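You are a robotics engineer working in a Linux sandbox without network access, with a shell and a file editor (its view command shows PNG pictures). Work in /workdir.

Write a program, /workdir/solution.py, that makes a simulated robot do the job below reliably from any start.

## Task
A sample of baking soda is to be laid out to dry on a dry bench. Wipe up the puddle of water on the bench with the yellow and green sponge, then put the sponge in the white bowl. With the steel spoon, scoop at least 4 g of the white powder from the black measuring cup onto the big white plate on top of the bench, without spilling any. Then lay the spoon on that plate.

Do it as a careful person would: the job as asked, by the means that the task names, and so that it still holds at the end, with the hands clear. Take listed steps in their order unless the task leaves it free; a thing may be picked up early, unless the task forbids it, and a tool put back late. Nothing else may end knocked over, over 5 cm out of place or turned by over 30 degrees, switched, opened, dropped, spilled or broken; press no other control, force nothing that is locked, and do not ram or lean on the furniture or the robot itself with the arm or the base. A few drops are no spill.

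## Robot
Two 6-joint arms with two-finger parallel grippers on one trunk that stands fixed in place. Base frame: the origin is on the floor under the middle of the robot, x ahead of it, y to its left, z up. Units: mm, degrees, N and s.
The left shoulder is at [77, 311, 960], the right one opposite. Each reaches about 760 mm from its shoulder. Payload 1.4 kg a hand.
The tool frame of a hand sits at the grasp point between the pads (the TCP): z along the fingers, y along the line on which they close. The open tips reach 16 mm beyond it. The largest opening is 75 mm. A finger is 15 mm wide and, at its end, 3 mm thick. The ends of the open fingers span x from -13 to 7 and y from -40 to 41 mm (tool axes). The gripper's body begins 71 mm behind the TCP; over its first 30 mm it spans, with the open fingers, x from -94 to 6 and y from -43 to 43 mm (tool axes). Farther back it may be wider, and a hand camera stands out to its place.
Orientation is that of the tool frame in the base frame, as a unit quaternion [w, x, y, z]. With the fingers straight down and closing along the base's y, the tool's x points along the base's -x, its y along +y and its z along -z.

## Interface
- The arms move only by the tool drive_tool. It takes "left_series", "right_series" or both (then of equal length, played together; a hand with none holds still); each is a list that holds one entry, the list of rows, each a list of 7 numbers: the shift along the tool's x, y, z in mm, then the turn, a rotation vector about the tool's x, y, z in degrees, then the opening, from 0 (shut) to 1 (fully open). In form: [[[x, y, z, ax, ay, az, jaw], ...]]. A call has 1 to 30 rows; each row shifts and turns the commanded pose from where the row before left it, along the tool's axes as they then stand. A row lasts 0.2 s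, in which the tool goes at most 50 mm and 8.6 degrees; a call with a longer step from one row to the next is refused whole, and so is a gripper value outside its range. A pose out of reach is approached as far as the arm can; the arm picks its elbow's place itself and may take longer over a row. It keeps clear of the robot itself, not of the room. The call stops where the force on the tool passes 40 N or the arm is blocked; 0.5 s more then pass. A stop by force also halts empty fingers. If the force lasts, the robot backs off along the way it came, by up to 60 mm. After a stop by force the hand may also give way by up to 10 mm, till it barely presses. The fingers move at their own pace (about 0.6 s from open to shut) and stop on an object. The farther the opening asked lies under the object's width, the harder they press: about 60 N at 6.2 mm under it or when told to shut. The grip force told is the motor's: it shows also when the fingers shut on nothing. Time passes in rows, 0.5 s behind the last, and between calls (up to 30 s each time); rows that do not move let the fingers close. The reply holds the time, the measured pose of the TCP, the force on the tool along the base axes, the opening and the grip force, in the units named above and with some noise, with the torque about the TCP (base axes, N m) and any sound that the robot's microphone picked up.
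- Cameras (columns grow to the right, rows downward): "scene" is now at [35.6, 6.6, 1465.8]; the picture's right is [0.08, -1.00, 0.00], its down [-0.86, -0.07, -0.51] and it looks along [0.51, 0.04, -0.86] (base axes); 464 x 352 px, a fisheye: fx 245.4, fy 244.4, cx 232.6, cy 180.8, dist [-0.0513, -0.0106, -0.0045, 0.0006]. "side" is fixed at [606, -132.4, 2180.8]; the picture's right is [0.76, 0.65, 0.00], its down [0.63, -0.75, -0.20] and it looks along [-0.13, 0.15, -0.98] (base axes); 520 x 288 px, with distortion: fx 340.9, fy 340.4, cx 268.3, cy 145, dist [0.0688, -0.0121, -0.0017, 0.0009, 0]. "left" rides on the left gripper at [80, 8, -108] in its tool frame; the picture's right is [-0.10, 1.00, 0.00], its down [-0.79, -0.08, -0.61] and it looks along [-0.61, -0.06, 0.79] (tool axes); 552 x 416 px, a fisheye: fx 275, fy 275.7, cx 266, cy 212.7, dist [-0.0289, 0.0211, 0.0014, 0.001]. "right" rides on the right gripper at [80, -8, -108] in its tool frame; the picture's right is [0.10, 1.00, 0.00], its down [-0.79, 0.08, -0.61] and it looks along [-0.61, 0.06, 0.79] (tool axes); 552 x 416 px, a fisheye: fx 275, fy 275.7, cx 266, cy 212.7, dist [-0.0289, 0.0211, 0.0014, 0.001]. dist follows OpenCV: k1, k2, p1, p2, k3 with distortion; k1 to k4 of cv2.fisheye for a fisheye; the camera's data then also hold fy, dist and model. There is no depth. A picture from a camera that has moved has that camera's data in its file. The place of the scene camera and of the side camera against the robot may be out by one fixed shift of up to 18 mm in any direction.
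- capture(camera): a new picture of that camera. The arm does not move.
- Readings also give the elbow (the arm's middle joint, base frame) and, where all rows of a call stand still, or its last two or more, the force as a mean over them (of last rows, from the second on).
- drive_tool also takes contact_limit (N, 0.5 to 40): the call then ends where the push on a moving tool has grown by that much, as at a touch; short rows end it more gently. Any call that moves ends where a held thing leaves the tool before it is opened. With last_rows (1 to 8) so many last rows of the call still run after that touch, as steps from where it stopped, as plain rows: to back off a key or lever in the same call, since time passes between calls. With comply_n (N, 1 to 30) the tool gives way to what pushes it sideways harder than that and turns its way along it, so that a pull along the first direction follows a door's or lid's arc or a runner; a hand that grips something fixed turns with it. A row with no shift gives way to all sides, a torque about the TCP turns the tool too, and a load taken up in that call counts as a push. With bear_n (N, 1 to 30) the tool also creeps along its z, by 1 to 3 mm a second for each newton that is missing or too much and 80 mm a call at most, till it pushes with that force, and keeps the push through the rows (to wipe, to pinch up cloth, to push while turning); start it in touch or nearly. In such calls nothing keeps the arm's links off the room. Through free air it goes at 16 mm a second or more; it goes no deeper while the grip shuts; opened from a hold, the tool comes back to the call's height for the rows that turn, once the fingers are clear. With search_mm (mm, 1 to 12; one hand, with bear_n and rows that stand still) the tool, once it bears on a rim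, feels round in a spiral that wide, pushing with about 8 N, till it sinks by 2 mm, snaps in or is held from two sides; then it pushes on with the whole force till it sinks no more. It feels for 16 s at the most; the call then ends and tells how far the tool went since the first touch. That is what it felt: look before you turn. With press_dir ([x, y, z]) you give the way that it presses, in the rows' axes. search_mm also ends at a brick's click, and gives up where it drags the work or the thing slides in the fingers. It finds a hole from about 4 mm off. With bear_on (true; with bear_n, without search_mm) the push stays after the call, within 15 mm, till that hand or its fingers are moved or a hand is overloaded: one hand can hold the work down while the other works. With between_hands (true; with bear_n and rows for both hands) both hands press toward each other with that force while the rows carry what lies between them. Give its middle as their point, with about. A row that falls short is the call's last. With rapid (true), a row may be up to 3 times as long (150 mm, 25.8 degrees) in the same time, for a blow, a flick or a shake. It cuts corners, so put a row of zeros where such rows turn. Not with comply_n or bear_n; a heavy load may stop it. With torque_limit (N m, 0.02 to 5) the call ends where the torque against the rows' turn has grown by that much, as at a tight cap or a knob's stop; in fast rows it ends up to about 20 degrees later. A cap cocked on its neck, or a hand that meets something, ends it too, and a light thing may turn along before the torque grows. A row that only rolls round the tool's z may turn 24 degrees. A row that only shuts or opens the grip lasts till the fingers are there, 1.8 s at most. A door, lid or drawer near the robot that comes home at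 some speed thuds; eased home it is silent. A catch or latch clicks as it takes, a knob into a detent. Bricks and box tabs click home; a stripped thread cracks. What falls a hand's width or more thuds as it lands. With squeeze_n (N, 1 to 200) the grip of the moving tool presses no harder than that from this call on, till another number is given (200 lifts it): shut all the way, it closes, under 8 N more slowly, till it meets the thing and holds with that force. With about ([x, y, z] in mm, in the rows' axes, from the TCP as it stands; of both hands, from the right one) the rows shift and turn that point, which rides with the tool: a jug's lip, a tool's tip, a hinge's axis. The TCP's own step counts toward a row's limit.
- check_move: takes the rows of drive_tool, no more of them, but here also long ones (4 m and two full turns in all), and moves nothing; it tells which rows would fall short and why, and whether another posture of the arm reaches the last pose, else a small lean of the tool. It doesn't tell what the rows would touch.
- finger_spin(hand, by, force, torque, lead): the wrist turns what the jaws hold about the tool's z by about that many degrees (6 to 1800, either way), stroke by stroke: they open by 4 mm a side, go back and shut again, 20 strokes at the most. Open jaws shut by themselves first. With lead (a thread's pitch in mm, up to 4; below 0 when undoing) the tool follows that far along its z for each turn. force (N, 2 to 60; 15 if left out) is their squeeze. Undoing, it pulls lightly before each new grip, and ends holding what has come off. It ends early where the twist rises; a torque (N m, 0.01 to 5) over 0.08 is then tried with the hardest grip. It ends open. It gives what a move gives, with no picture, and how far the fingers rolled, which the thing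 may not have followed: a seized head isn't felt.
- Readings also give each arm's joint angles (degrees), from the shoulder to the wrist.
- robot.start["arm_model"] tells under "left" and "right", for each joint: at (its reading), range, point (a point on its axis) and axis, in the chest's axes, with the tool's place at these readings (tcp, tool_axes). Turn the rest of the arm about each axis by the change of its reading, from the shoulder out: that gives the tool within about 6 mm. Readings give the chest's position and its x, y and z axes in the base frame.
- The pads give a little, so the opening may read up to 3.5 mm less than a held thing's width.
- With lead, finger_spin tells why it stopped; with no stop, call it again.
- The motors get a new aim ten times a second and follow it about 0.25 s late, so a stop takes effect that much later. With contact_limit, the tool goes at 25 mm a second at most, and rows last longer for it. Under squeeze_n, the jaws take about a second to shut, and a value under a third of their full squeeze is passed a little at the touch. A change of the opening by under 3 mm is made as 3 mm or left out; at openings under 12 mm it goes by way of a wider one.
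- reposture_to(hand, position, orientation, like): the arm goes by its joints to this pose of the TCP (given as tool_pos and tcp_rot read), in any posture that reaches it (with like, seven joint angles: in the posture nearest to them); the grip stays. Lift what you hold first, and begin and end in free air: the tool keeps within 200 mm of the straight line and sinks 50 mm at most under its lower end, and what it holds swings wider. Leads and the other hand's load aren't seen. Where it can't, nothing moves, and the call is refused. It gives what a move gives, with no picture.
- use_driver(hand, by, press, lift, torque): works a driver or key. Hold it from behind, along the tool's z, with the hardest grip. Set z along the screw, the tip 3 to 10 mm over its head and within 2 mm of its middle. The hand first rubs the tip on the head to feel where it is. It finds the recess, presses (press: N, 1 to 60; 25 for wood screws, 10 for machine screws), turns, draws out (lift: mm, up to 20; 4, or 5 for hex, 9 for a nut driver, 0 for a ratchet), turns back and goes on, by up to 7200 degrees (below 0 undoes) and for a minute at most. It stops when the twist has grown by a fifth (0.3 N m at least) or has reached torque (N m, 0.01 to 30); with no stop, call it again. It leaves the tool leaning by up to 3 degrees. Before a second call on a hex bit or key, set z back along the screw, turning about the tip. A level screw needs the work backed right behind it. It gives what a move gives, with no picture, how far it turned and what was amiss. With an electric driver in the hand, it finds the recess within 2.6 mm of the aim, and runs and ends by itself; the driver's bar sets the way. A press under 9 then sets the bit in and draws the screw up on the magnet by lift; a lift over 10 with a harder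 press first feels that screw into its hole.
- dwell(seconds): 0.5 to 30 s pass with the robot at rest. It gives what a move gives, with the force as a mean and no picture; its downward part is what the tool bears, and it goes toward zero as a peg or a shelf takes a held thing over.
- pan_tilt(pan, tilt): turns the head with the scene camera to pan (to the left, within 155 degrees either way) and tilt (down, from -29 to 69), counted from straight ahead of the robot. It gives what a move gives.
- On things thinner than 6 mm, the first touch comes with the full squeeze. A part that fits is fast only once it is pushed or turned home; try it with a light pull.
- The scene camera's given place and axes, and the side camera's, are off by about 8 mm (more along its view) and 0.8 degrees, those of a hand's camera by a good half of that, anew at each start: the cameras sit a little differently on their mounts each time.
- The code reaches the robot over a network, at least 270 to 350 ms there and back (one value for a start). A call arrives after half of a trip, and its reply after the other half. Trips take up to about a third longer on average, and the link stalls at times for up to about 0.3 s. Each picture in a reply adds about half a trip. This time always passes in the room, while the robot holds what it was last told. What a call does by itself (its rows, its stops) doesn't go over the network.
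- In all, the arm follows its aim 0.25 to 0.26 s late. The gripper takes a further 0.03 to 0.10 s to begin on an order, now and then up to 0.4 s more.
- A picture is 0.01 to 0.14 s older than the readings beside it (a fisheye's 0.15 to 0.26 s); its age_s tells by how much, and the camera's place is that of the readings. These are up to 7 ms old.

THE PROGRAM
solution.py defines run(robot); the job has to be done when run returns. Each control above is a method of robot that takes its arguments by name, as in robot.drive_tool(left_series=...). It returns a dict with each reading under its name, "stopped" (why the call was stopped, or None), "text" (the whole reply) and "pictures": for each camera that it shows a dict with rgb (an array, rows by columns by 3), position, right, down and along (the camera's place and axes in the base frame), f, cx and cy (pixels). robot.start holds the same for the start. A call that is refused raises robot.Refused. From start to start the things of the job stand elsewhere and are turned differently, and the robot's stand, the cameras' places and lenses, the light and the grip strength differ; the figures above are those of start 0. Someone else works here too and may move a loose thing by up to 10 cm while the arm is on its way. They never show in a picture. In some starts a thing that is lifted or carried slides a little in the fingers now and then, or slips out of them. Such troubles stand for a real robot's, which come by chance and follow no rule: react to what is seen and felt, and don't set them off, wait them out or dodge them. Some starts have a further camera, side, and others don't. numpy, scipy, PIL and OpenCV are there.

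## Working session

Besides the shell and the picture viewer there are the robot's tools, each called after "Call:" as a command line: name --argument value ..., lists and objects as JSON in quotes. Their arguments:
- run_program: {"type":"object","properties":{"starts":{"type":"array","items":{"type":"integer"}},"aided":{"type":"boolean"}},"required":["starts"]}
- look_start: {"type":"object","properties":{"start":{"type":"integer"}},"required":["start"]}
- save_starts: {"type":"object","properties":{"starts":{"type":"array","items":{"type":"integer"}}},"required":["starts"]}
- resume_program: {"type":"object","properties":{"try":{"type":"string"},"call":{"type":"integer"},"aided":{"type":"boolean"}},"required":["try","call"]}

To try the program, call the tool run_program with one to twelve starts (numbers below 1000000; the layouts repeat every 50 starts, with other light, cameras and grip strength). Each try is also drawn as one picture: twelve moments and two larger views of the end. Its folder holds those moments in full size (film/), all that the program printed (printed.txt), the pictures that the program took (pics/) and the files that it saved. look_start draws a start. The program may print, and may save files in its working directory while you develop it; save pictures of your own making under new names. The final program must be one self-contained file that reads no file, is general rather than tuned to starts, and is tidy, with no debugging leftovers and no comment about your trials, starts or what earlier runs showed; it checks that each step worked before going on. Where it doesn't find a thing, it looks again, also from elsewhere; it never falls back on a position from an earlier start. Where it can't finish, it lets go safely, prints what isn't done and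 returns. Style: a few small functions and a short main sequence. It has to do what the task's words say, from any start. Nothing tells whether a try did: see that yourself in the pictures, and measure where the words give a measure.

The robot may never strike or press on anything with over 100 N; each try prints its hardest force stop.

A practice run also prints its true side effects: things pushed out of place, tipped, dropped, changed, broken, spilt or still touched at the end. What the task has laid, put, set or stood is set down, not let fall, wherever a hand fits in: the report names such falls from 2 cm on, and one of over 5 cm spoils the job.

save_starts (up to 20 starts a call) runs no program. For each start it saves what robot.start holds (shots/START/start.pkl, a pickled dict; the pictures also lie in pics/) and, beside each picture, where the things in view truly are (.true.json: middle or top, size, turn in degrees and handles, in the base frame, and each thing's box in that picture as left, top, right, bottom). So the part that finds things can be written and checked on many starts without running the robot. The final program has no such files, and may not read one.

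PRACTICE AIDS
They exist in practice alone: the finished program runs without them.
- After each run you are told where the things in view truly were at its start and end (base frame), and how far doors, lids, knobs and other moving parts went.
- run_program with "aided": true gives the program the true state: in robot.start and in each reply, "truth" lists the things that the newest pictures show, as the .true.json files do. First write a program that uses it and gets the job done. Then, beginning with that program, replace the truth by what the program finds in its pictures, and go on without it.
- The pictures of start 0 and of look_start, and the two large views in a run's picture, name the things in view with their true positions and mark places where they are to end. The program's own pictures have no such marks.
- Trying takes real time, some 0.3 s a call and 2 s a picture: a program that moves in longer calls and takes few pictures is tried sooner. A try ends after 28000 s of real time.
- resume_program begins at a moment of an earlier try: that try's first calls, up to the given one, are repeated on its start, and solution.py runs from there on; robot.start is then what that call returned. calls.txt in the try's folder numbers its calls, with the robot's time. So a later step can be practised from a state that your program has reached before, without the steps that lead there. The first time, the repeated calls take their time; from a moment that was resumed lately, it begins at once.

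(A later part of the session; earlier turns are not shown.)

```bash
cd /workdir && ls && cat dev/build.sh && wc -l parts/*.py && cat parts/10_core.py
```

```text
__pycache__
dev
out
parts
pics
runs
shots
solution.py
start0
#!/bin/sh
cd /workdir; cat parts/[1-4]*.py dev/dbg.py ${1:-dev/main.py} > solution.py; python -m py_compile solution.py
  205 parts/10_core.py
  194 parts/20_find.py
  200 parts/30_arm.py
  295 parts/40_job.py
  894 total
"""Wipe the puddle, put the sponge in the bowl, spoon powder onto the plate, lay the spoon there.

Lengths are in mm and angles in degrees, in the base frame. A pose is a 4 x 4 matrix.
"""
from itertools import product

import cv2
import numpy as np
from scipy import ndimage
from scipy.optimize import least_squares
from scipy.spatial.transform import Rotation

# Sizes of the furniture and of the things of the job.
BENCH, PLANK = 800.0, 42.86
PLATE_FLOOR, PLATE_RIM, PLATE_RADIUS = BENCH + 6, BENCH + 24, 135.5
BOWL_RIM, BOWL_RADIUS = BENCH + 67, 75.0
CUP_RIM, CUP_RADIUS = BENCH + 54.5, 41.0
GRAMS_PER_MM2 = 0.009  # of a heap's footprint: powder of 1.2 g/ml, on average 7.5 mm deep
OPEN_TIPS = np.array([[3.0, -39.0, 16.0], [3.0, 39.0, 16.0]])


class Trouble(Exception):
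    """A step did not work and cannot be put right."""


class Slipped(Exception):
    """The hand does not hold what it should."""


# ---------------------------------------------------------------- geometry

def shift(x=0.0, y=0.0, z=0.0):
    pose = np.eye(4)
    pose[:3, 3] = x, y, z
    return pose


def turn(x=0.0, y=0.0, z=0.0):
    pose = np.eye(4)
    pose[:3, :3] = cv2.Rodrigues(np.radians([x, y, z]))[0]
    return pose


def frame(position, axes):
    left, _, right = np.linalg.svd(np.transpose(axes))
    pose = shift(*position)
    pose[:3, :3] = left @ right
    return pose


def apply(pose, points):
    return np.asarray(points, float) @ pose[:3, :3].T + pose[:3, 3]


def step_between(start, end):
    """Shift and rotation vector from one pose to another, along the axes of the first."""
    step = np.linalg.inv(start) @ end
    return np.r_[step[:3, 3], Rotation.from_matrix(step[:3, :3]).as_rotvec(degrees=True)]


def heading_of(vector):
    return np.degrees(np.arctan2(vector[1], vector[0]))


def unit(heading):
    return np.array([np.cos(np.radians(heading)), np.sin(np.radians(heading))])


def distance(pose, other):
    return np.linalg.norm(pose[:2, 3] - other[:2, 3])


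def block(*spans):
    """Points that fill a box."""
    return np.array(list(product(*(np.linspace(low, high, int((high - low) / 15) + 2) for low, high in spans))))


def hand(x, y, z, heading, tilt=0.0):
    """A tool pose: fingers down, the camera's side toward heading, and the fingers tilted that way."""
    return shift(x, y, z) @ turn(z=heading) @ turn(x=180) @ turn(y=tilt)


# ---------------------------------------------------------------- pictures

class View:
    """A fisheye picture and the pose of its camera."""

    def __init__(self, picture):
        self.rgb = np.asarray(picture["rgb"], np.float32)
        self.pose = frame(picture["position"], [picture[k] for k in ("right", "down", "along")])
        self.focus = np.array([picture["f"], picture["fy"]])
        self.centre = np.array([picture["cx"], picture["cy"]])
        self.angles = np.linspace(0, 1.4, 1000)
        self.radii = self.angles * np.polyval([*picture["dist"][::-1], 1], self.angles ** 2)
        self.tones = tones(self)
        self.clear = (ndimage.maximum_filter(self.rgb.max(2), 3) > 9).astype(np.float32)
        self.clear = cv2.erode(self.clear, np.ones((5, 5)), borderValue=0)

    def hide_fingers(self, tool, gap):
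        """Leaves out of account what the hand itself covers."""
        tips = self.pixels(apply(tool, OPEN_TIPS * [1, (gap + 3) / 78, 1]))
        for tip, side in zip(tips[np.argsort(tips[:, 0])], (-1, 1)):
            cover = tip + np.array([[-7, -5], [7, -5], [125, 125], [-16, 125]]) * [side, 1]
            cv2.fillPoly(self.clear, [cover.astype(np.int32)], 0)
        self.clear[int(tips[:, 1].min()) + 115:] = 0

    def hide(self, points):
        cv2.fillConvexPoly(self.clear, cv2.convexHull(self.pixels(points).astype(np.int32)), 0)

    def pixels(self, points):
        local = apply(np.linalg.inv(self.pose), points)
        side = np.linalg.norm(local[..., :2], axis=-1, keepdims=True) + 1e-9
        radius = np.interp(np.arctan2(side, local[..., 2:]), self.angles, self.radii)
        return local[..., :2] / side * radius * self.focus + self.centre

    def rays(self, pixels):
        """Directions through pixels, along the camera's axes."""
        flat = (np.asarray(pixels, float) - self.centre) / self.focus
        radius = np.linalg.norm(flat, axis=-1, keepdims=True) + 1e-9
        angle = np.interp(radius, self.radii, self.angles)
        return np.concatenate([flat / radius * np.sin(angle), np.cos(angle)], -1)

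    def sample(self, points, image=None):
        """The picture at a two-dimensional array of points; zero outside it."""
        at = self.pixels(points).astype(np.float32)
        return cv2.remap(self.rgb if image is None else image, at, None, cv2.INTER_LINEAR)


def hit_level(pose, rays, height):
    """Where the rays of a camera meet a level plane."""
    rays = rays @ pose[:3, :3].T
    return pose[:3, 3] + rays * ((height - pose[2, 3]) / rays[..., 2:])


def wood_mask(rgb):
    red, green, blue = np.log(cv2.GaussianBlur(rgb, (0, 0), 1) + 4).transpose(2, 0, 1)
    return (abs(red - blue - 0.5) < 0.36) & (abs(red - green - 0.18) < 0.17) & (red > np.log(45))


def seam_marks(view):
    """Rays through the dark lines in the bench top, and the normals of those lines' planes."""
    grey = np.log(view.rgb.mean(2) + 8)
    gx, gy, xx, xy, yy = (ndimage.gaussian_filter(grey, 1.1, order=order)
                          for order in ((0, 1), (1, 0), (0, 2), (1, 1), (2, 0)))
    strength = (xx + yy) / 2 + np.hypot((xx - yy) / 2, xy)
    angle = np.arctan2(2 * xy, xx - yy) / 2
    across = np.stack([np.cos(angle), np.sin(angle)], -1)
    offset = -(gx * across[..., 0] + gy * across[..., 1]) / np.maximum(strength, 1e-6)
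    row, col = np.nonzero((strength > 0.02) & (abs(offset) < 0.55))
    across = across[row, col]
    at = np.c_[col, row] + across * offset[row, col, None]
    rays = view.rays(at)
    keep = rays @ view.pose[2, :3] < -0.4
    for side in (-4, 4):
        keep &= ndimage.map_coordinates(wood_mask(view.rgb), (at + side * across).T[::-1], order=0)
    normals = np.cross(rays, view.rays(at + across[:, ::-1] * [-1, 1]))[keep]
    return rays[keep], normals / np.linalg.norm(normals, axis=1, keepdims=True)


def pose_from_seams(view):
    """The camera's true turn, height and place across the planks; None if too few seams show."""
    rays, normals = seam_marks(view)
    if len(rays) < 400:
        return None
    pose = view.pose.copy()
    for width in (0.2, 0.12, 0.08, 0.06, 0.05):
        now = normals @ pose[:3, :3].T
        lengthwise = abs(now[:, 0]) > abs(now[:, 1])
        lines = np.eye(3)[lengthwise.astype(int)]
        miss, slope = (now * lines).sum(1), np.cross(now, lines)
        weighted = slope.T / (1 + (miss / width) ** 2) ** 2
        change = np.linalg.solve(weighted @ slope + 0.3 * np.eye(3), -weighted @ miss)
        pose[:3, :3] = turn(*np.degrees(change))[:3, :3] @ pose[:3, :3]
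    rays = rays[lengthwise & (abs(miss) < 0.12)]

    def varied(change):
        return shift(*pose[:3, 3]) @ shift(change[0], 0, change[1]) @ turn(*change[2:]) @ shift(*-pose[:3, 3]) @ pose

    def phases(change):
        return np.exp(2j * np.pi * hit_level(varied(change), rays, BENCH)[:, 0] / PLANK)

    best = max(([0, rise, 0, pitch, 0] for rise in range(-27, 28, 3) for pitch in range(-2, 3)),
               key=lambda change: abs(phases(change).sum()))
    best[0] = -np.angle(phases(best).sum()) * PLANK / (2 * np.pi)
    blur = (rays @ pose[2, :3]) ** -2 * (pose[2, 3] - BENCH) / view.focus[0]
    for width in (2.0, 0.6):
        fit = least_squares(lambda change: np.angle(phases(change)) * PLANK / (2 * np.pi) / blur,
                            best, loss="cauchy", f_scale=width, max_nfev=15)
        best = fit.x
    return varied(best) if len(rays) > 300 and np.mean(abs(fit.fun) < 1) > 0.7 else None


def fingertip_rays(views, tool):
    """Rays to the two open fingertips, which stay dark in every picture; None if they blend in."""
    grey = cv2.GaussianBlur(np.max([view.rgb.mean(2) for view in views], 0), (0, 0), 0.7)
    tips = []
    for col, row in views[-1].pixels(apply(tool, OPEN_TIPS)).astype(int):
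        patch = cv2.resize(grey[row - 28:row + 36, col - 28:col + 28], None, fx=4, fy=4)
        dark, bright = np.percentile(patch, [3, 70])
        labels = ndimage.label(patch < dark + 0.4 * (bright - dark))[0]
        rows, cols = np.nonzero(labels == np.bincount(labels[-1], minlength=2)[1:].argmax() + 1)
        if bright < 1.5 * dark or len(rows) == 0 or rows.min() < 8:
            return None
        tips.append(np.array([cols[rows < rows.min() + 6].mean(), rows.min()]) / 4 + [col - 28.4, row - 28.4])
    return views[-1].rays(tips) if 120 < np.linalg.norm(tips[0] - tips[1]) < 175 else None
```

```bash
cd /workdir && cat parts/20_find.py
```

```text
# ---------------------------------------------------------------- finding things

def ring(radius, height):
    return np.array([[*radius * unit(angle), height] for angle in range(0, 360, 5)])


def mirrored(half):
    """A closed outline with evenly spaced points, from its left half."""
    whole = np.vstack([half[::-1], np.array(half) * [1, -1, 1], half[-1:]])
    way = np.r_[0, np.cumsum(np.linalg.norm(np.diff(whole, axis=0), axis=1))]
    return np.transpose([np.interp(np.arange(0, way[-1] - 1, 3.0), way, column) for column in whole.T])


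# Each thing: its outline over its foot, the tone that sets it off, and the headings to try.
THINGS = {
    "plate": (ring(PLATE_RADIUS, PLATE_RIM - BENCH), "white", [0]),
    "bowl": (ring(BOWL_RADIUS, BOWL_RIM - BENCH), "white", [0]),
    "cup": (mirrored([*ring(CUP_RADIUS, CUP_RIM - BENCH)[36:2:-1], [90, 9.5, 53], [96, 6, 53], [97, 0, 53]]),
            "black", range(0, 360, 10)),
    "sponge": (mirrored([[-46, 0, 31], [-46, 26, 31], [-41, 31, 31], [41, 31, 31], [46, 26, 31], [46, 0, 31]]),
               "green", range(0, 180, 10)),
    "spoon": (mirrored([[-157.5, 0, 1.5], [-156, 3.7, 1.5], [-152, 5.8, 1.5], [-123, 5.8, 3], [-99, 5, 7],
                        [-75, 3.6, 11], [-51, 2.5, 15], [-40, 2.6, 16], [-32, 3.5, 14], [-27, 7.5, 13],
                        [-21, 13, 12], [-15, 16.7, 11], [-9, 18.7, 11], [-3, 19.5, 11], [3, 19.3, 11],
                        [9, 18.2, 12], [15, 16.2, 12], [21, 13.2, 13], [27, 8.4, 13], [30.5, 3.6, 14],
                        [31.3, 0, 14]]), "pale", range(0, 360, 4)),
}
# Outlines lower down that have the same tone, and so widen a thing that is seen from the side.
WALLS = {"bowl": [ring(71, 50), ring(63, 32), ring(50, 16), ring(36, 0)]}


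def ramp(values, low, high):
    return np.clip((values - low) / (high - low), 0, 1).astype(np.float32)


def tones(view):
    """How much each pixel is of each tone, judged against the wood so that the light does not matter."""
    logs = np.log(cv2.GaussianBlur(view.rgb, (0, 0), 0.6) + 6)
    wood = wood_mask(view.rgb)
    red, green, blue = (logs - np.median(logs[wood] if wood.any() else logs[0], 0)).transpose(2, 0, 1)
    pale = ramp(blue - red, 0.08, 0.34)
    return {"pale": pale, "warmth": red - blue, "light": green,
            "white": pale * ramp(green, -0.6, -0.3),
            "black": (pale + ramp(-green, 0.45, 0.9) * ramp(blue - red, 0.0, 0.25)) / 2,
            "green": ramp(green - red, 0.12, 0.45) * ramp(green - blue, -0.2, 0.0),
            "yellow": ramp(green - blue, 0.25, 0.55) * ramp(red - green, -0.3, -0.15)}


def grid(centre, half, height, pitch):
    """Points of a level square, to be sampled as a picture whose columns run along x."""
    steps = np.arange(-half, half + pitch / 2, pitch)
    return np.stack(np.broadcast_arrays(centre[0] + steps, centre[1] + steps[:, None], float(height)), -1)


def search(view, thing, near, reach):
    """The pose on the bench at which a thing's outline best sets its tone off, and how well (0 to 1).

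    Of two places that fit alike, it takes the one closer to near."""
    outline, tone, headings = THINGS[thing]
    pitch = 2.0 if reach < 200 else 3.0
    size = int((np.linalg.norm(outline[:, :2], axis=1).max() + 12) / pitch)
    points = grid(near, reach + size * pitch, BENCH + outline[:, 2].mean(), pitch)
    seen = view.sample(points, view.clear)
    plan = body = view.sample(points, view.tones[tone]) * seen
    if thing == "spoon":
        body = cv2.morphologyEx(plan, cv2.MORPH_TOPHAT, np.ones((int(46 / pitch) | 1,) * 2))
    centres = points[size:-size, size:-size, :2]
    remoteness = np.linalg.norm(centres - near, axis=-1) / 2500

    def mean_under(image, band, least):
        total, shown = (cv2.matchTemplate(each, band.astype(np.float32), cv2.TM_CCORR) for each in (image, seen))
        return total / np.maximum(shown, least * band.sum())

    found = []
    for heading in headings:
        shape = np.zeros((2 * size + 1,) * 2, np.uint8)
        corners = (apply(turn(z=heading), outline)[:, :2] / pitch + size) * 16
        cv2.fillPoly(shape, [corners.round().astype(np.int32)], 1, shift=4)
        inside = (shape > 0) & (ndimage.distance_transform_edt(shape) * pitch < 20)
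        outside = (shape == 0) & (ndimage.distance_transform_edt(1 - shape) * pitch < 12)
        ahead = apply(turn(z=-heading), grid((0, 0), size * pitch, 0, pitch))[..., 0] > -30
        parts = ((ahead, 1), (~ahead, 1.5)) if thing == "spoon" else ((True, 1),)
        score = np.min([weight * (mean_under(body, inside & part, 0.45) - mean_under(plan, outside & part, 0.01))
                        for part, weight in parts], 0)
        at = np.unravel_index((score - remoteness).argmax(), score.shape)
        found.append((score[at] - remoteness[at], score[at], shift(*centres[at], BENCH) @ turn(z=heading)))
    return max(found, key=lambda each: each[0])[1:]


def fit_outline(view, thing, placed, spread):
    """Varies placed(values), within about spread, till the thing's outline lies on edges of its tone.

    Gives the pose and the share of the outline in view that then lies on an edge."""
    rim, tone, _ = THINGS[thing]
    levels = np.array([rim, *WALLS.get(thing, [])])
    values, share = np.zeros(len(spread)), 0.0
    for width in (12, 7, 4, 2.5):
        at = view.pixels(apply(placed(values), levels))
        along = np.roll(at[0], -1, 0) - np.roll(at[0], 1, 0)
        outward = along[:, ::-1] * [1, -1] / (np.linalg.norm(along, axis=1, keepdims=True) + 1e-9)
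        outward *= np.sign(((at[0] - at[0].mean(0)) * outward).sum())
        outermost = (at * outward).sum(-1).argmax(0), np.arange(len(rim))
        at, outline = at[outermost], levels[outermost]
        zoom = max(1, at.std(0).sum() / 110)
        steps = np.arange(-width - 1.5, width + 1.6, 0.25) * zoom
        probes = (at[:, None] + outward[:, None] * steps[:, None]).astype(np.float32)
        seen = cv2.remap(view.clear, probes, None, cv2.INTER_LINEAR).min(1) > 0.9
        profile = ndimage.gaussian_filter1d(cv2.remap(view.tones[tone], probes, None, cv2.INTER_LINEAR), 2, axis=1)
        fall = profile[:, :-12] - profile[:, 12:]
        found = seen & (fall.max(1) > 0.3)
        if found.sum() < 12:
            return placed(values), 0.0
        peak = ramp(fall / np.maximum(fall.max(1, keepdims=True), 0.01), 0.8, 1)[found]
        edges = at[found] + outward[found] * (peak @ steps[6:-6] / peak.sum(1))[:, None]

        def misses(values):
            gaps = (view.pixels(apply(placed(values), outline[found])) - edges) * outward[found]
            return np.r_[gaps.sum(1) / zoom, values / spread]

        fit = least_squares(misses, values, loss="cauchy", f_scale=width / 4, max_nfev=20)
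        values, share = fit.x, (abs(fit.fun[:found.sum()]) < 2).sum() / max(seen.sum(), 0.4 * len(rim))
    return placed(values), share


def find(view, thing, near, reach=140):
    """A thing's pose on the bench within reach of a place; None if it does not show."""
    score, rough = search(view, thing, near[:2, 3], reach)

    def placed(values):
        size = 1 + 0.04 * np.tanh(values[3])
        return rough @ shift(*values[:2]) @ turn(z=values[2]) @ np.diag([size, size, 1, 1])

    pose, share = fit_outline(view, thing, placed, [20, 20, 20, 0.3])
    return frame(pose[:3, 3], pose[:3, :3].T) if score > 0.25 and share > 0.55 else None


def spoon_in_hand(view, tool, held):
    """The spoon's pose in the tool's frame, after it may have slid or tipped; None if it does not show clearly."""
    def placed(start):
        return lambda v: tool @ shift(*v[:3]) @ turn(*v[3:]) @ start

    fits = [fit_outline(view, "spoon", placed(turn(y=-pitch) @ held @ shift(slide)), [8, 1.5, 3, 1.5, 8, 1.5])
            for pitch, slide in product((0, 12, -12, 24), (0, 12, -12))]
    pose, share = max(fits, key=lambda fit: round(fit[1] * 20))
    return np.linalg.inv(tool) @ pose if share > 0.72 else None


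def powder_grams(view, plate):
    """Reckons the powder on the plate from its footprint: it is lumpy where the plate's well is smooth."""
    points = grid(plate[:2, 3], 75, PLATE_FLOOR + 4, 0.5)
    well = (np.linalg.norm(points[..., :2] - plate[:2, 3], axis=-1) < 64) & (view.sample(points, view.clear) > 0.9)
    light = view.sample(points, view.tones["light"])
    slope = ndimage.gaussian_gradient_magnitude(light - ndimage.median_filter(light, 31), 1.5)
    edges = well & (slope > max(0.005, 4 * np.median(slope[well])))
    lumps = ndimage.binary_fill_holes(ndimage.binary_closing(edges, iterations=9))
    return ndimage.binary_erosion(lumps, iterations=4).sum() / 4 * GRAMS_PER_MM2


def spoon_on_plate(view, plate):
    """Whether a dark streak, longer than any heap, lies on the plate."""
    points = grid(plate[:2, 3], PLATE_RADIUS, PLATE_RIM - 6, 1.5)
    inside = (np.linalg.norm(points[..., :2] - plate[:2, 3], axis=-1) < 124) & (view.sample(points, view.clear) > 0.9)
    dark = inside & (ndimage.black_tophat(view.sample(points, view.tones["light"]), 21) > 0.25)
    labels, count = ndimage.label(ndimage.binary_dilation(dark, iterations=3))
    lengths = [np.linalg.norm(np.ptp(points[labels == label + 1], axis=0)) for label in range(count)]
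    print("streak", max(lengths, default=0))
    return max(lengths, default=0) > 120


def wetness(view, near, reach):
    """Points of the bench and how much greyer each is than the same plank to both sides; NaN where hidden."""
    points = grid(near[:2, 3], reach, BENCH, 2.0)
    warmth, light = (view.sample(points, view.tones[tone]) for tone in ("warmth", "light"))
    bare = (view.sample(points, view.clear) > 0.9) & (abs(warmth) < 0.24) & (light > -0.7)
    bare = ndimage.binary_erosion(ndimage.binary_closing(bare), iterations=4)
    smooth = ndimage.gaussian_filter(warmth * bare, 1.5) / np.maximum(ndimage.gaussian_filter(1.0 * bare, 1.5), 0.01)
    dry = ndimage.grey_closing(np.where(bare, smooth, -1), (65, 1))
    return points, np.where(bare, dry - smooth, np.nan)


def find_puddle(view, near, reach):
    """The points of the bench that the puddle covers: a broad wet patch with dry wood round it; else None."""
    points, wet = wetness(view, near, reach)
    radii = np.linalg.norm(grid((0, 0), 70, 0, 2.0), axis=-1)
    core, around = (cv2.filter2D(np.nan_to_num(wet, nan=hidden).clip(0, 0.12), -1, band / band.sum())
                    for band, hidden in ((radii < 24, 0.0), (abs(radii - 60) < 10, 0.1)))
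    middle = np.unravel_index((core - around).argmax(), core.shape)
    if (core - around)[middle] < 0.02:
        return None
    patches = ndimage.label(ndimage.binary_opening(wet > 0.45 * core[middle], iterations=2))[0]
    inner = patches[np.linalg.norm(points - points[middle], axis=-1) < 24]
    return points[np.isin(patches, inner[inner > 0]) & (np.linalg.norm(points - points[middle], axis=-1) < 90)]
```

```bash
cd /workdir && cat parts/30_arm.py
```

```text
# ---------------------------------------------------------------- arms

# The room that the hand takes up, in the tool's frame: fingertips, fingers, body, camera and wrist.
HAND = np.vstack([block((-13, 7), (-20, 20), (0, 14)), block((-45, 6), (-35, 35), (-35, -30)),
                  block((-94, 6), (-43, 43), (-101, -71)), block((62, 98), (-26, 26), (-126, -90)),
                  block((-90, 0), (-45, 45), (-200, -120))])
# The bulky end of each tool, in its own frame.
BULKS = {"sponge": block((-48, 48), (-33, 33), (0, 31)), "spoon": ring(22, 6) * [1.6, 1, 1]}
OVERHEAD = BOWL_RIM + 20


class Arm:
    """An arm that learns from its camera how far its readings are off, and moves by true poses."""

    JOINTS = [0, 1, 3, 4, 5, 6]
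    FRICTION = np.array([0.25, 0.58, 0.42, 0.22, 0.35, 0.33])  # how far each joint trails its aim
    # Expected size of each error: six joint zeros, the height, the seams' place, the camera's mount.
    SPREAD = np.array([1, 1, 1, 3, 3, 3, 8, 1000, 4, 4, 8, 0.5, 0.5, 0.5])

    def __init__(self, robot, side):
        self.robot, self.side, self.reply = robot, side, robot.start
        model = robot.start["arm_model"][side]
        chest = shift(*robot.start["chest position"])
        self.rest, self.limits, self.axes, points = (
            np.array(model[key], float)[self.JOINTS] for key in ("at", "range", "axis", "point"))
        self.points = apply(chest, points)
        self.rest_tool = chest @ frame(model["tcp"], model["tool_axes"])
        self.errors = np.zeros(len(self.SPREAD))
        self.view, self.sightings, self.open_views, self.tips = None, [], [], None
        self.aim, self.jaw, self.lead = self.read_pose(), 1.0, np.zeros(6)
        self.load, self.load_width, self.held = None, 0.0, np.eye(4)  # held: the load's pose in the tool's frame

    def read(self, name):
        return np.array(self.reply[f"{self.side}_{name}"], float)

    def joints(self):
        return self.read("joint angles")[self.JOINTS]

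    def read_pose(self):
        return frame(self.read("tool_pos"), Rotation.from_quat(np.roll(self.read("tcp_rot"), -1)).as_matrix().T)

    def links(self, joints):
        """How each link has moved from its place at the start."""
        links = [np.eye(4)]
        for point, axis, angle in zip(self.points, self.axes, joints - self.rest):
            move = turn(*axis * angle)
            move[:3, 3] = point - move[:3, :3] @ point
            links.append(links[-1] @ move)
        return np.array(links[1:])

    def tool_at(self, joints):
        return self.links(joints)[-1] @ self.rest_tool

    def correction(self, joints, errors):
        """Takes a read pose at these joint readings to the true pose."""
        return shift(z=errors[6]) @ self.links(joints + errors[:6])[-1] @ np.linalg.inv(self.links(joints)[-1])

    def pose(self):
        return self.correction(self.joints(), self.errors) @ self.read_pose()

    def bearing(self, pose):
        """The heading from the shoulder to a place."""
        return heading_of(pose[:2, 3] - self.points[0, :2])

    def solve(self, pose, margin=1.5):
        """Joint readings that put the tool truly at a pose; None if it is out of reach."""
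        roll = (self.bearing(pose) - heading_of(pose[:2, 1]) - 90) % 360 - 180
        joints = np.array([self.bearing(pose), 40, 100, 60, 90, np.clip(roll, -110, 110)])
        before = np.inf
        for _ in range(40):
            links = self.links(joints + self.errors[:6])
            tool = shift(z=self.errors[6]) @ links[-1] @ self.rest_tool
            twist = cv2.Rodrigues(pose[:3, :3] @ tool[:3, :3].T)[0].ravel()
            miss = np.r_[pose[:3, 3] - tool[:3, 3], 200 * twist]
            if np.linalg.norm(miss) < 0.1:
                return joints
            if abs(np.linalg.norm(miss) / before - 1) < 0.03:
                break
            before = np.linalg.norm(miss)
            axes = np.einsum("nij,nj->ni", links[:, :3, :3], self.axes)
            points = np.einsum("nij,nj->ni", links[:, :3, :3], self.points) + links[:, :3, 3]
            slope = np.c_[np.cross(axes, tool[:3, 3] - points), 200 * axes]
            change = np.degrees(np.linalg.solve(slope @ slope.T + 50 * np.eye(6), slope @ miss))
            joints = np.clip(joints + change * min(1, 25 / abs(change).max()), *(self.limits + [margin, -margin]).T)
        return None

    def leaned(self, pose, angle, pivot):
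        """A tool pose swung about a place so that the fingers point farther away from the shoulder."""
        about = shift(*pivot[:3, 3]) @ turn(z=self.bearing(pivot))
        return about @ turn(y=-angle) @ np.linalg.inv(about) @ pose

    def within_reach(self, pose, pivot=None):
        """A tool pose, leaned no more than the arm needs to reach it."""
        for angle in range(0, 66, 5):
            leaned = self.leaned(pose, angle, pose if pivot is None else pivot)
            if self.solve(leaned, margin=2) is not None:
                return leaned
        raise Trouble(f"the {self.side} arm cannot reach {pose[:3, 3].round()}")

    def raised(self, pose, height=OVERHEAD):
        """A tool pose within reach, lifted till nothing of the hand or its load is under a height."""
        room = np.vstack([HAND, apply(self.held, BULKS[self.load])]) if self.load else HAND
        for _ in range(2):
            pose = self.within_reach(shift(z=max(height - apply(pose, room)[:, 2].min(), 0)) @ pose)
        return pose

    def camera_pose(self, joints, given, errors):
        return self.correction(joints, errors) @ given @ shift(*errors[8:11]) @ turn(*errors[11:])

    def misfit(self, errors):
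        misses = [errors / self.SPREAD]
        for joints, given, seen in self.sightings:
            camera = self.camera_pose(joints, given, errors)
            gap = camera[:3, 3] - seen[:3, 3]
            across = (gap[0] + errors[7] + PLANK / 2) % PLANK - PLANK / 2
            misses += [[across / 0.7, gap[2] / 0.7], step_between(camera, seen)[3:] / 0.2]
        if self.tips is not None:
            mount, rays = self.tips
            tips = apply(np.linalg.inv(mount @ shift(*errors[8:11]) @ turn(*errors[11:])), OPEN_TIPS)
            misses.append(np.cross(tips, rays).ravel() / 0.4)
        return np.concatenate(misses)

    def look(self, hide_load=True):
        """A picture with its true camera pose; each one also improves the arm's calibration."""
        view = self.view = View(self.robot.capture(camera=self.side)["pictures"][self.side])
        joints, given = self.joints(), view.pose
        if self.read("finger_gap") > 74 and len(self.open_views) < 5:
            self.open_views.append(view)
            rays = fingertip_rays(self.open_views, self.read_pose())
            if rays is not None:
                self.tips = np.linalg.inv(self.read_pose()) @ given, rays
        view.pose = self.camera_pose(joints, given, self.errors)
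        seen = pose_from_seams(view)
        if seen is not None:
            if not self.sightings:
                self.errors[7] = seen[0, 3] - given[0, 3]
            self.sightings = self.sightings[:6] + self.sightings[6:][-8:] + [(joints, given, seen)]
            self.errors = least_squares(self.misfit, self.errors, loss="soft_l1", f_scale=2,
                                        x_scale=np.minimum(self.SPREAD, 8), max_nfev=12).x
            view.pose = self.camera_pose(joints, given, self.errors)
        view.seen = seen
        view.hide_fingers(self.pose(), self.read("finger_gap"))
        if self.load and hide_load:
            view.hide(apply(self.pose() @ self.held, BULKS[self.load]))
        return view

    def drive(self, aims, **options):
        """Sends one row for each aim, which is a pose as the arm reads it."""
        for first in range(0, len(aims), 30):
            part = aims[first:first + 30]
            rows = [[*map(float, step_between(a, b)), self.jaw] for a, b in zip([self.aim] + part, part)]
            self.reply = self.robot.drive_tool(**{f"{self.side}_series": [rows]}, **options)
            self.aim = self.read_pose() if self.reply["stopped"] else part[-1]
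            if self.load and self.read("finger_gap") < 0.4 * self.load_width:
                raise Slipped(f"the {self.load} slipped out of the fingers")
            if self.reply["stopped"]:
                raise Slipped(f"the {self.side} arm was stopped: {self.reply['stopped']}")

    def follow(self, poses, speed=34.0):
        """Moves through true poses at up to speed mm a row, easing in and out."""
        knots = [self.joints()] + [self.solve(pose, margin=0.5) for pose in poses]
        if any(joints is None for joints in knots):
            raise Trouble(f"the {self.side} arm cannot reach {poses[-1][:3, 3].round()}")
        fine = np.vstack([np.linspace(a, b, 8, endpoint=False) for a, b in zip(knots, knots[1:])] + [knots[-1]])
        tools = [self.tool_at(joints) for joints in fine]
        steps = np.array([step_between(a, b) for a, b in zip(tools, tools[1:])])
        lengths = np.maximum(np.linalg.norm(steps[:, :3], axis=1), 6 * np.linalg.norm(steps[:, 3:], axis=1))
        way = np.r_[0, np.cumsum(lengths + 1e-6)]
        count = int(way[-1] / speed) + 3
        pace = np.cumsum(np.minimum(np.minimum(np.arange(1, count + 1), np.arange(count, 0, -1)), 3))
        path = np.transpose([np.interp(np.r_[0, pace] / pace[-1] * way[-1], way, column) for column in fine.T])
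        aims = []
        for before, joints in zip(path, path[1:]):
            self.lead = np.clip(self.lead + 3 * (joints - before), -self.FRICTION, self.FRICTION)
            aims.append(self.tool_at(joints + self.lead))
        self.drive(aims)
        miss = path[-1] - self.joints()
        if abs(miss).max() < 2:
            self.aim = self.tool_at(path[-1] + self.lead - 0.4 * miss)

    def travel(self, goal, height=OVERHEAD, speed=34.0):
        """Rises above the things on the bench, moves over and comes down to a pose."""
        start = self.pose()
        if distance(start, goal) < 25 and abs(step_between(start, goal)[3:]).max() < 25:
            return self.follow([goal], speed)
        ends = [self.solve(self.raised(pose, height)) for pose in (start, goal)]
        way = [self.correction(joints, self.errors) @ self.tool_at(joints) for joints in np.linspace(*ends, 5)]
        self.follow([self.raised(pose, height) for pose in way] + [goal], speed)

    def grip(self, opening, **options):
        """Sets the opening and waits till the fingers rest."""
        self.jaw = opening / 75
        for _ in range(4):
            before = self.read("finger_gap")
            self.drive([self.aim] * 4, **options)
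            if min(abs(self.read("finger_gap") - gap) for gap in (before, opening)) < 1:
                break
        return float(self.read("finger_gap"))
```

```bash
cd /workdir && cat parts/40_job.py
```

```text
# ---------------------------------------------------------------- the job

# The room that things take up, as upright cylinders: place along the thing's x, radius and top.
CYLINDERS = {"plate": [(0, PLATE_RADIUS, PLATE_RIM)], "bowl": [(0, BOWL_RADIUS, BOWL_RIM)],
             "cup": [(0, CUP_RADIUS, CUP_RIM), (52, 12, CUP_RIM), (70, 12, CUP_RIM), (86, 12, CUP_RIM)]}
# How each tool is gripped: opening on the way down, squeeze in N, and the least and most it then measures.
GRIPS = {"sponge": (75, 9, 25, 68), "spoon": (34, 200, 3.5, 16)}
SPOON_TIP = shift(31.3, 0, 14)
# Ways of the spoon's tip: out from the shoulder, ahead of the thing's middle, above the bench, and its pitch.
SCOOPING = np.array([(0, 55, 100, 0), (0, 12, 74, 30), (0, 8, 52, 48), (0, 3, 30, 59), (0, 5, 12, 57), (0, 15, 7, 49),
                     (0, 26, 7, 43), (0, 29, 17, 35), (0, 30, 32, 25), (0, 29, 46, 17), (0, 28, 60, 10), (0, 26, 76, 2),
                     (0, 24, 98, -8)])
TIPPING = np.array([(-15, 10, 98, -8), (0, 0, 62, 10), (18, 0, 38, 27), (30, 0, 26, 44), (30, 0, 23, 58),
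                    (30, 0, 22, 71), (30, 0, 22, 83)])
BESIDE_HEAP = [(-85, 60, 95, 0)]
LAYING = [(-35, 68, 75, 9), (-35, 68, 16, 9)]
LEAST_GRAMS = 4.0


def grasps(arm, thing, place):
    """Tool poses that grasp a thing, each with how little it is liked."""
    if thing == "sponge":
        for lean, tilt, flip in product((0, 7, 14, 21, 28), (-28, -14, 0, 14), (0, 180)):
            yield 2 * lean + tilt / 2, arm.leaned(place @ hand(0, 0, 26, flip, tilt), lean, place @ shift(z=26))
    else:
        for tilt, twist, flip in product((30, 20, 10, 0, -10, -25), (0, -5, 5, -10, 10), (0, 180)):
            yield abs(twist) * 3 + abs(tilt - 26) + flip, place @ hand(-80, 0, 17 + tilt / 15, flip + twist, tilt)


def sponge_at(arm, place):
    """The tool pose that holds the sponge flat on a place, with the camera toward that place's x."""
    return place @ hand(0, 0, 26, 0, np.degrees(np.arcsin(arm.held[0, 2])))


def spoon_at(arm, tip, lean=0):
    """The tool pose that puts the tip of the held spoon at a pose."""
    return arm.leaned(tip @ np.linalg.inv(arm.held @ SPOON_TIP), lean, tip)


class Job:
    """The two arms, the places where things were last seen, and the steps of the job."""

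    def __init__(self, robot):
        self.robot, self.places = robot, {}
        self.puddle, self.scoops = None, 0
        self.arms = [Arm(robot, "left"), Arm(robot, "right")]

    # ------------------------------------------------------------ looking

    def park(self, arm):
        arm.travel(hand(250, 1.42 * arm.points[0, 1], BENCH + 200, 180))

    def survey(self, things, pan=0):
        """Notes roughly where the head's camera sees things, with the hands out of its way."""
        for arm in self.arms:
            if not arm.load:
                self.park(arm)
        self.robot.pan_tilt(pan=pan, tilt=55)
        view = View(self.robot.capture(camera="scene")["pictures"]["scene"])
        for thing in things:
            if thing == "puddle":
                wet = find_puddle(view, shift(400), 450)
                score, pose = (0, None) if wet is None else (1, shift(*wet.mean(0)))
            else:
                score, pose = search(view, thing, (350, 0), 480)
            if score > 0.15:
                self.places[thing] = pose

    def leads(self, arm, thing):
        """Places to look for a thing: where it was, where the head sees it now, then all over the bench."""
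        for pan in (None, 0, np.sign(arm.points[0, 1]) * 25):
            if pan is not None:
                self.survey([thing], float(pan))
            if thing in self.places:
                yield self.places.pop(thing)
        for y, x in product(arm.points[0, 1] * np.array([0.9, 0.3, 1.4, -0.2]), (340, 520)):
            yield shift(x, y, BENCH)

    def look_at(self, arm, place, away=130):
        """A picture from above a place, past the fingers and what they hold."""
        place = shift(*place[:2, 3], BENCH + 20) @ turn(z=arm.bearing(place))
        if arm.load == "spoon":
            above = spoon_at(arm, place @ turn(z=95) @ shift(30, 0, 90))
        else:
            above = place @ hand(*((-15, 180 * np.sign(arm.points[0, 1])) if arm.load else (18, 0)), away, 180)
        arm.travel(arm.raised(arm.within_reach(above, place)), speed=14 if arm.load == "spoon" else 34)
        return arm.look()

    def locate(self, arm, thing):
        """Finds a thing with an arm's own camera, so that the arm's errors cancel out."""
        for place in self.leads(arm, thing):
            for _ in range(3):
                before, view = place, self.look_at(arm, place, 240 if thing == "plate" else 140)
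                if thing == "puddle":
                    self.puddle = find_puddle(view, place, 200)
                    place = None if self.puddle is None else shift(*self.puddle.mean(0))
                else:
                    place = find(view, thing, place)
                if place is None:
                    break
                if distance(place, before) < 45:
                    self.places[thing] = place
                    return
        raise Trouble(f"the {thing} is nowhere to be seen")

    def approach(self, arm, thing, plan, slack, **travel):
        """Goes to the first pose of a plan and looks; plans anew till the thing is where it was expected."""
        for _ in range(6):
            arm.travel(plan()[0], **travel)
            before, place = self.places[thing], find(arm.look(), thing, self.places[thing])
            if place is None:
                self.locate(arm, thing)
                continue
            self.places[thing] = place
            if distance(place, before) < slack:
                return plan()
        raise Trouble(f"the {thing} does not stay in one place")

    # ------------------------------------------------------------ planning

    def clearance(self, points, apart_from=None):
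        """How near points come to the crockery."""
        gaps = [np.inf]
        for thing in CYLINDERS.keys() & self.places.keys() - {apart_from}:
            for along, radius, top in CYLINDERS[thing]:
                across = np.linalg.norm(points[:, :2] - apply(self.places[thing], [along, 0, 0])[:2], axis=1)
                gaps.append(np.hypot(np.maximum(across - radius, 0), np.maximum(points[:, 2] - top, 0)).min())
        return min(gaps)

    def strain(self, arm, pose, inside=None):
        """Zero for a tool pose with room to spare, more for a tight one, infinite for one that cannot be."""
        room = self.clearance(apply(pose, HAND), inside)
        return max(14 - room, 0) ** 2 / 3 if room > 2 and arm.solve(pose, margin=3) is not None else np.inf

    def plan_grasp(self, arm, thing):
        """The pose above a thing and the pose that grasps it."""
        place = self.places[thing]
        cost, grasp = min(((cost + self.strain(arm, grasp), grasp) for cost, grasp in grasps(arm, thing, place)),
                          key=lambda each: each[0])
        if cost == np.inf:
            raise Trouble(f"the {arm.side} arm has no way to grasp the {thing}")
        return arm.within_reach(shift(z=48) @ grasp), grasp

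    def plan_bowl(self, arm):
        bowl = self.places["bowl"]
        goal = arm.within_reach(sponge_at(arm, shift(*bowl[:2, 3], BENCH + 27) @ turn(z=arm.bearing(bowl) + 180)))
        return arm.raised(goal, OVERHEAD + 5), goal

    def plan_spoon(self, arm, thing, way):
        """Tool poses that take the spoon's tip along a way over a round thing.

        The spoon's heading and lean are free: they are chosen for reach and room, and to change little."""
        place = shift(*self.places[thing][:3, 3]) @ turn(z=arm.bearing(self.places[thing]))
        options = np.array(list(product(range(52, 141, 7), range(0, 31, 5))))
        changes = ((options[:, None] - options) ** 2).sum(-1) / (5 if thing == "cup" else 40)
        costs, paths = abs(options[:, 0] - 85) / 10, [[]] * len(options)
        for out, ahead, height, pitch in way:
            poses = [spoon_at(arm, place @ shift(out) @ turn(z=heading) @ shift(ahead, 0, height) @ turn(y=pitch), lean)
                     for heading, lean in options]
            paths = [paths[before] + [pose] for before, pose in zip((costs + changes).argmin(1), poses)]
            costs = (costs + changes).min(1) + options[:, 1] ** 2 / (10 if pitch < 15 else 40)
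            costs += [self.strain(arm, pose, "plate" if thing == "plate" else None) for pose in poses]
        if costs.min() == np.inf:
            raise Trouble(f"the {arm.side} arm has no way to take the spoon to the {thing}")
        return paths[costs.argmin()]

    # ------------------------------------------------------------ steps

    def pick_up(self, arm, thing):
        opening, squeeze, least, most = GRIPS[thing]
        self.locate(arm, thing)
        arm.grip(opening)
        above, grasp = self.approach(arm, thing, lambda: self.plan_grasp(arm, thing), 6)
        arm.follow([arm.within_reach(shift(z=22) @ grasp), grasp], 12)
        width = arm.grip(0, squeeze_n=squeeze)
        if not least < width < most:
            raise Slipped(f"the fingers missed the {thing}")
        grasp = np.linalg.inv(self.places[thing]) @ arm.pose()  # the pads have squared the thing up
        grasp = hand(grasp[0, 3], 0, grasp[2, 3], 180 * (grasp[0, 0] < 0), np.degrees(np.arcsin(grasp[2, 0])))
        arm.load, arm.load_width, arm.held = thing, width, np.linalg.inv(grasp)
        arm.follow([above], 12)

    def let_go(self, arm, opening):
        arm.load = None
        arm.grip(opening, squeeze_n=200)
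        arm.follow([arm.within_reach(shift(z=65) @ arm.pose())], 15)

    def wipe(self, arm):
        """Strokes along the planks, over the puddle and a little beyond, till the bench looks dry."""
        low, high = self.puddle.min(0), self.puddle.max(0)
        lanes = np.linspace(low[0] + 24, max(high[0] - 24, low[0] + 25), int((high[0] - low[0]) / 50) + 1)
        for depth in (5, 6, 7, 8):
            path = []
            for number, x in enumerate([*lanes, *lanes[::-1]]):
                places = [shift(x, y, BENCH - depth) @ turn(z=180) for y in np.arange(low[1] - 25, high[1] + 35, 10)]
                places = [place for place in places if self.clearance(apply(place, BULKS["sponge"])) > 10]
                path += [sponge_at(arm, place) for place in (places if number % 2 else places[::-1])]
            if not path:
                break
            arm.travel(shift(z=25) @ path[0])
            arm.follow(path, 12)
            arm.follow([shift(z=30) @ path[-1]], 12)
            if self.is_dry(self.look_at(arm, self.places["puddle"], 110)):
                return
        raise Trouble("the bench is still wet")

    def is_dry(self, view):
        points, wet = wetness(view, self.places["puddle"], 130)
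        near = np.all((points >= self.puddle.min(0) - 10) & (points <= self.puddle.max(0) + 10), -1)
        print("dry?", np.mean(np.isnan(wet[near])), np.nanpercentile(wet[near], [50, 90, 98, 100]) * 100)
        return np.isnan(wet[near]).mean() < 0.3 and np.mean(wet[near] > 0.045) < 0.02

    def put_in_bowl(self, arm):
        above, goal = self.approach(arm, "bowl", lambda: self.plan_bowl(arm), 10)
        arm.follow([above, goal], 10)
        self.let_go(arm, 70)
        view = self.look_at(arm, self.places["bowl"])
        green = view.sample(grid(self.places["bowl"][:2, 3], 30, BENCH + 55, 3), view.tones["green"]).mean()
        print("green", green)
        if green < 0.3:
            raise Trouble("the sponge is not in the bowl")

    def sight_spoon(self, arm):
        """Measures how the spoon sits in the fingers, which shows only against bare wood."""
        cup = self.places["cup"]
        spots = [shift(*cup[:2, 3] + 115 * unit(arm.bearing(cup) + angle), BENCH) for angle in range(-135, 181, 45)]
        poses = [spoon_at(arm, spot @ turn(z=arm.bearing(spot) + 85) @ shift(30, 0, 100)) for spot in spots]
        rooms = [min(self.clearance(spot[None, :3, 3]), 50) - np.linalg.norm(pose[:2, 3] - [330, cup[1, 3]]) / 20
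                 for spot, pose in zip(spots, poses)]
        poses = [poses[number] for number in np.argsort(rooms)[::-1] if self.strain(arm, poses[number]) < np.inf]
        for pose in poses[:3]:
            arm.travel(pose, CUP_RIM + 15)
            held = spoon_in_hand(arm.look(hide_load=False), arm.pose(), arm.held)
            if held is not None:
                print("held", step_between(arm.held @ SPOON_TIP, held @ SPOON_TIP))
                arm.held = held
                return
        raise Trouble("the spoon does not sit right in the fingers")

    def spoon_powder(self, arm):
        """Spoons powder onto the plate till the heap there is well over the least amount."""
        for beside in (0, 28, -28, 0)[self.scoops:]:
            self.sight_spoon(arm)
            path = self.approach(arm, "cup", lambda: self.plan_spoon(arm, "cup", SCOOPING), 5, height=CUP_RIM + 12)
            arm.follow(path[1:], 8)
            path = self.approach(arm, "plate", lambda: self.plan_spoon(arm, "plate", TIPPING + [0, beside, 0, 0]), 20,
                                 height=CUP_RIM + 8, speed=12)
            arm.follow(path[1:], 10)
            self.scoops += 1
            arm.follow(path[-2::-1], 20)
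            self.approach(arm, "plate", lambda: self.plan_spoon(arm, "plate", BESIDE_HEAP), 20, height=CUP_RIM + 8)
            grams = powder_grams(arm.view, self.places["plate"])
            print(f"About {grams:.0f} g of powder are on the plate.")
            if grams > 1.6 * LEAST_GRAMS:
                return
        raise Trouble("too little powder gets onto the plate")

    def lay_spoon(self, arm):
        path = self.approach(arm, "plate", lambda: self.plan_spoon(arm, "plate", LAYING), 10, height=PLATE_RIM + 15)
        arm.follow(path, 8)
        self.let_go(arm, 26)
        if not spoon_on_plate(self.look_at(arm, self.places["plate"], 170), self.places["plate"]):
            raise Slipped("the spoon is not on the plate")

    def with_tool(self, arm, thing, steps):
        """Does steps with a tool in hand, and picks it up again if it slips out."""
        for _ in range(5):
            try:
                self.pick_up(arm, thing)
                while steps:
                    steps[0](arm)
                    steps.pop(0)
                return
            except Slipped as slip:
                print(f"Trying again, as {slip}.")
                self.let_go(arm, GRIPS[thing][0])
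        raise Trouble(f"the {thing} keeps slipping")


def run(robot):
    job = Job(robot)
    left, right = job.arms
    for arm in job.arms:
        arm.look()
    job.survey([*THINGS, "puddle"])
    for thing in ("plate", "bowl", "puddle"):
        job.locate(left, thing)
    job.with_tool(left, "sponge", [job.wipe, job.put_in_bowl])
    job.park(left)
    for thing in ("plate", "cup"):
        job.locate(right, thing)
    job.with_tool(right, "spoon", [job.spoon_powder, job.lay_spoon])
    job.park(right)
```

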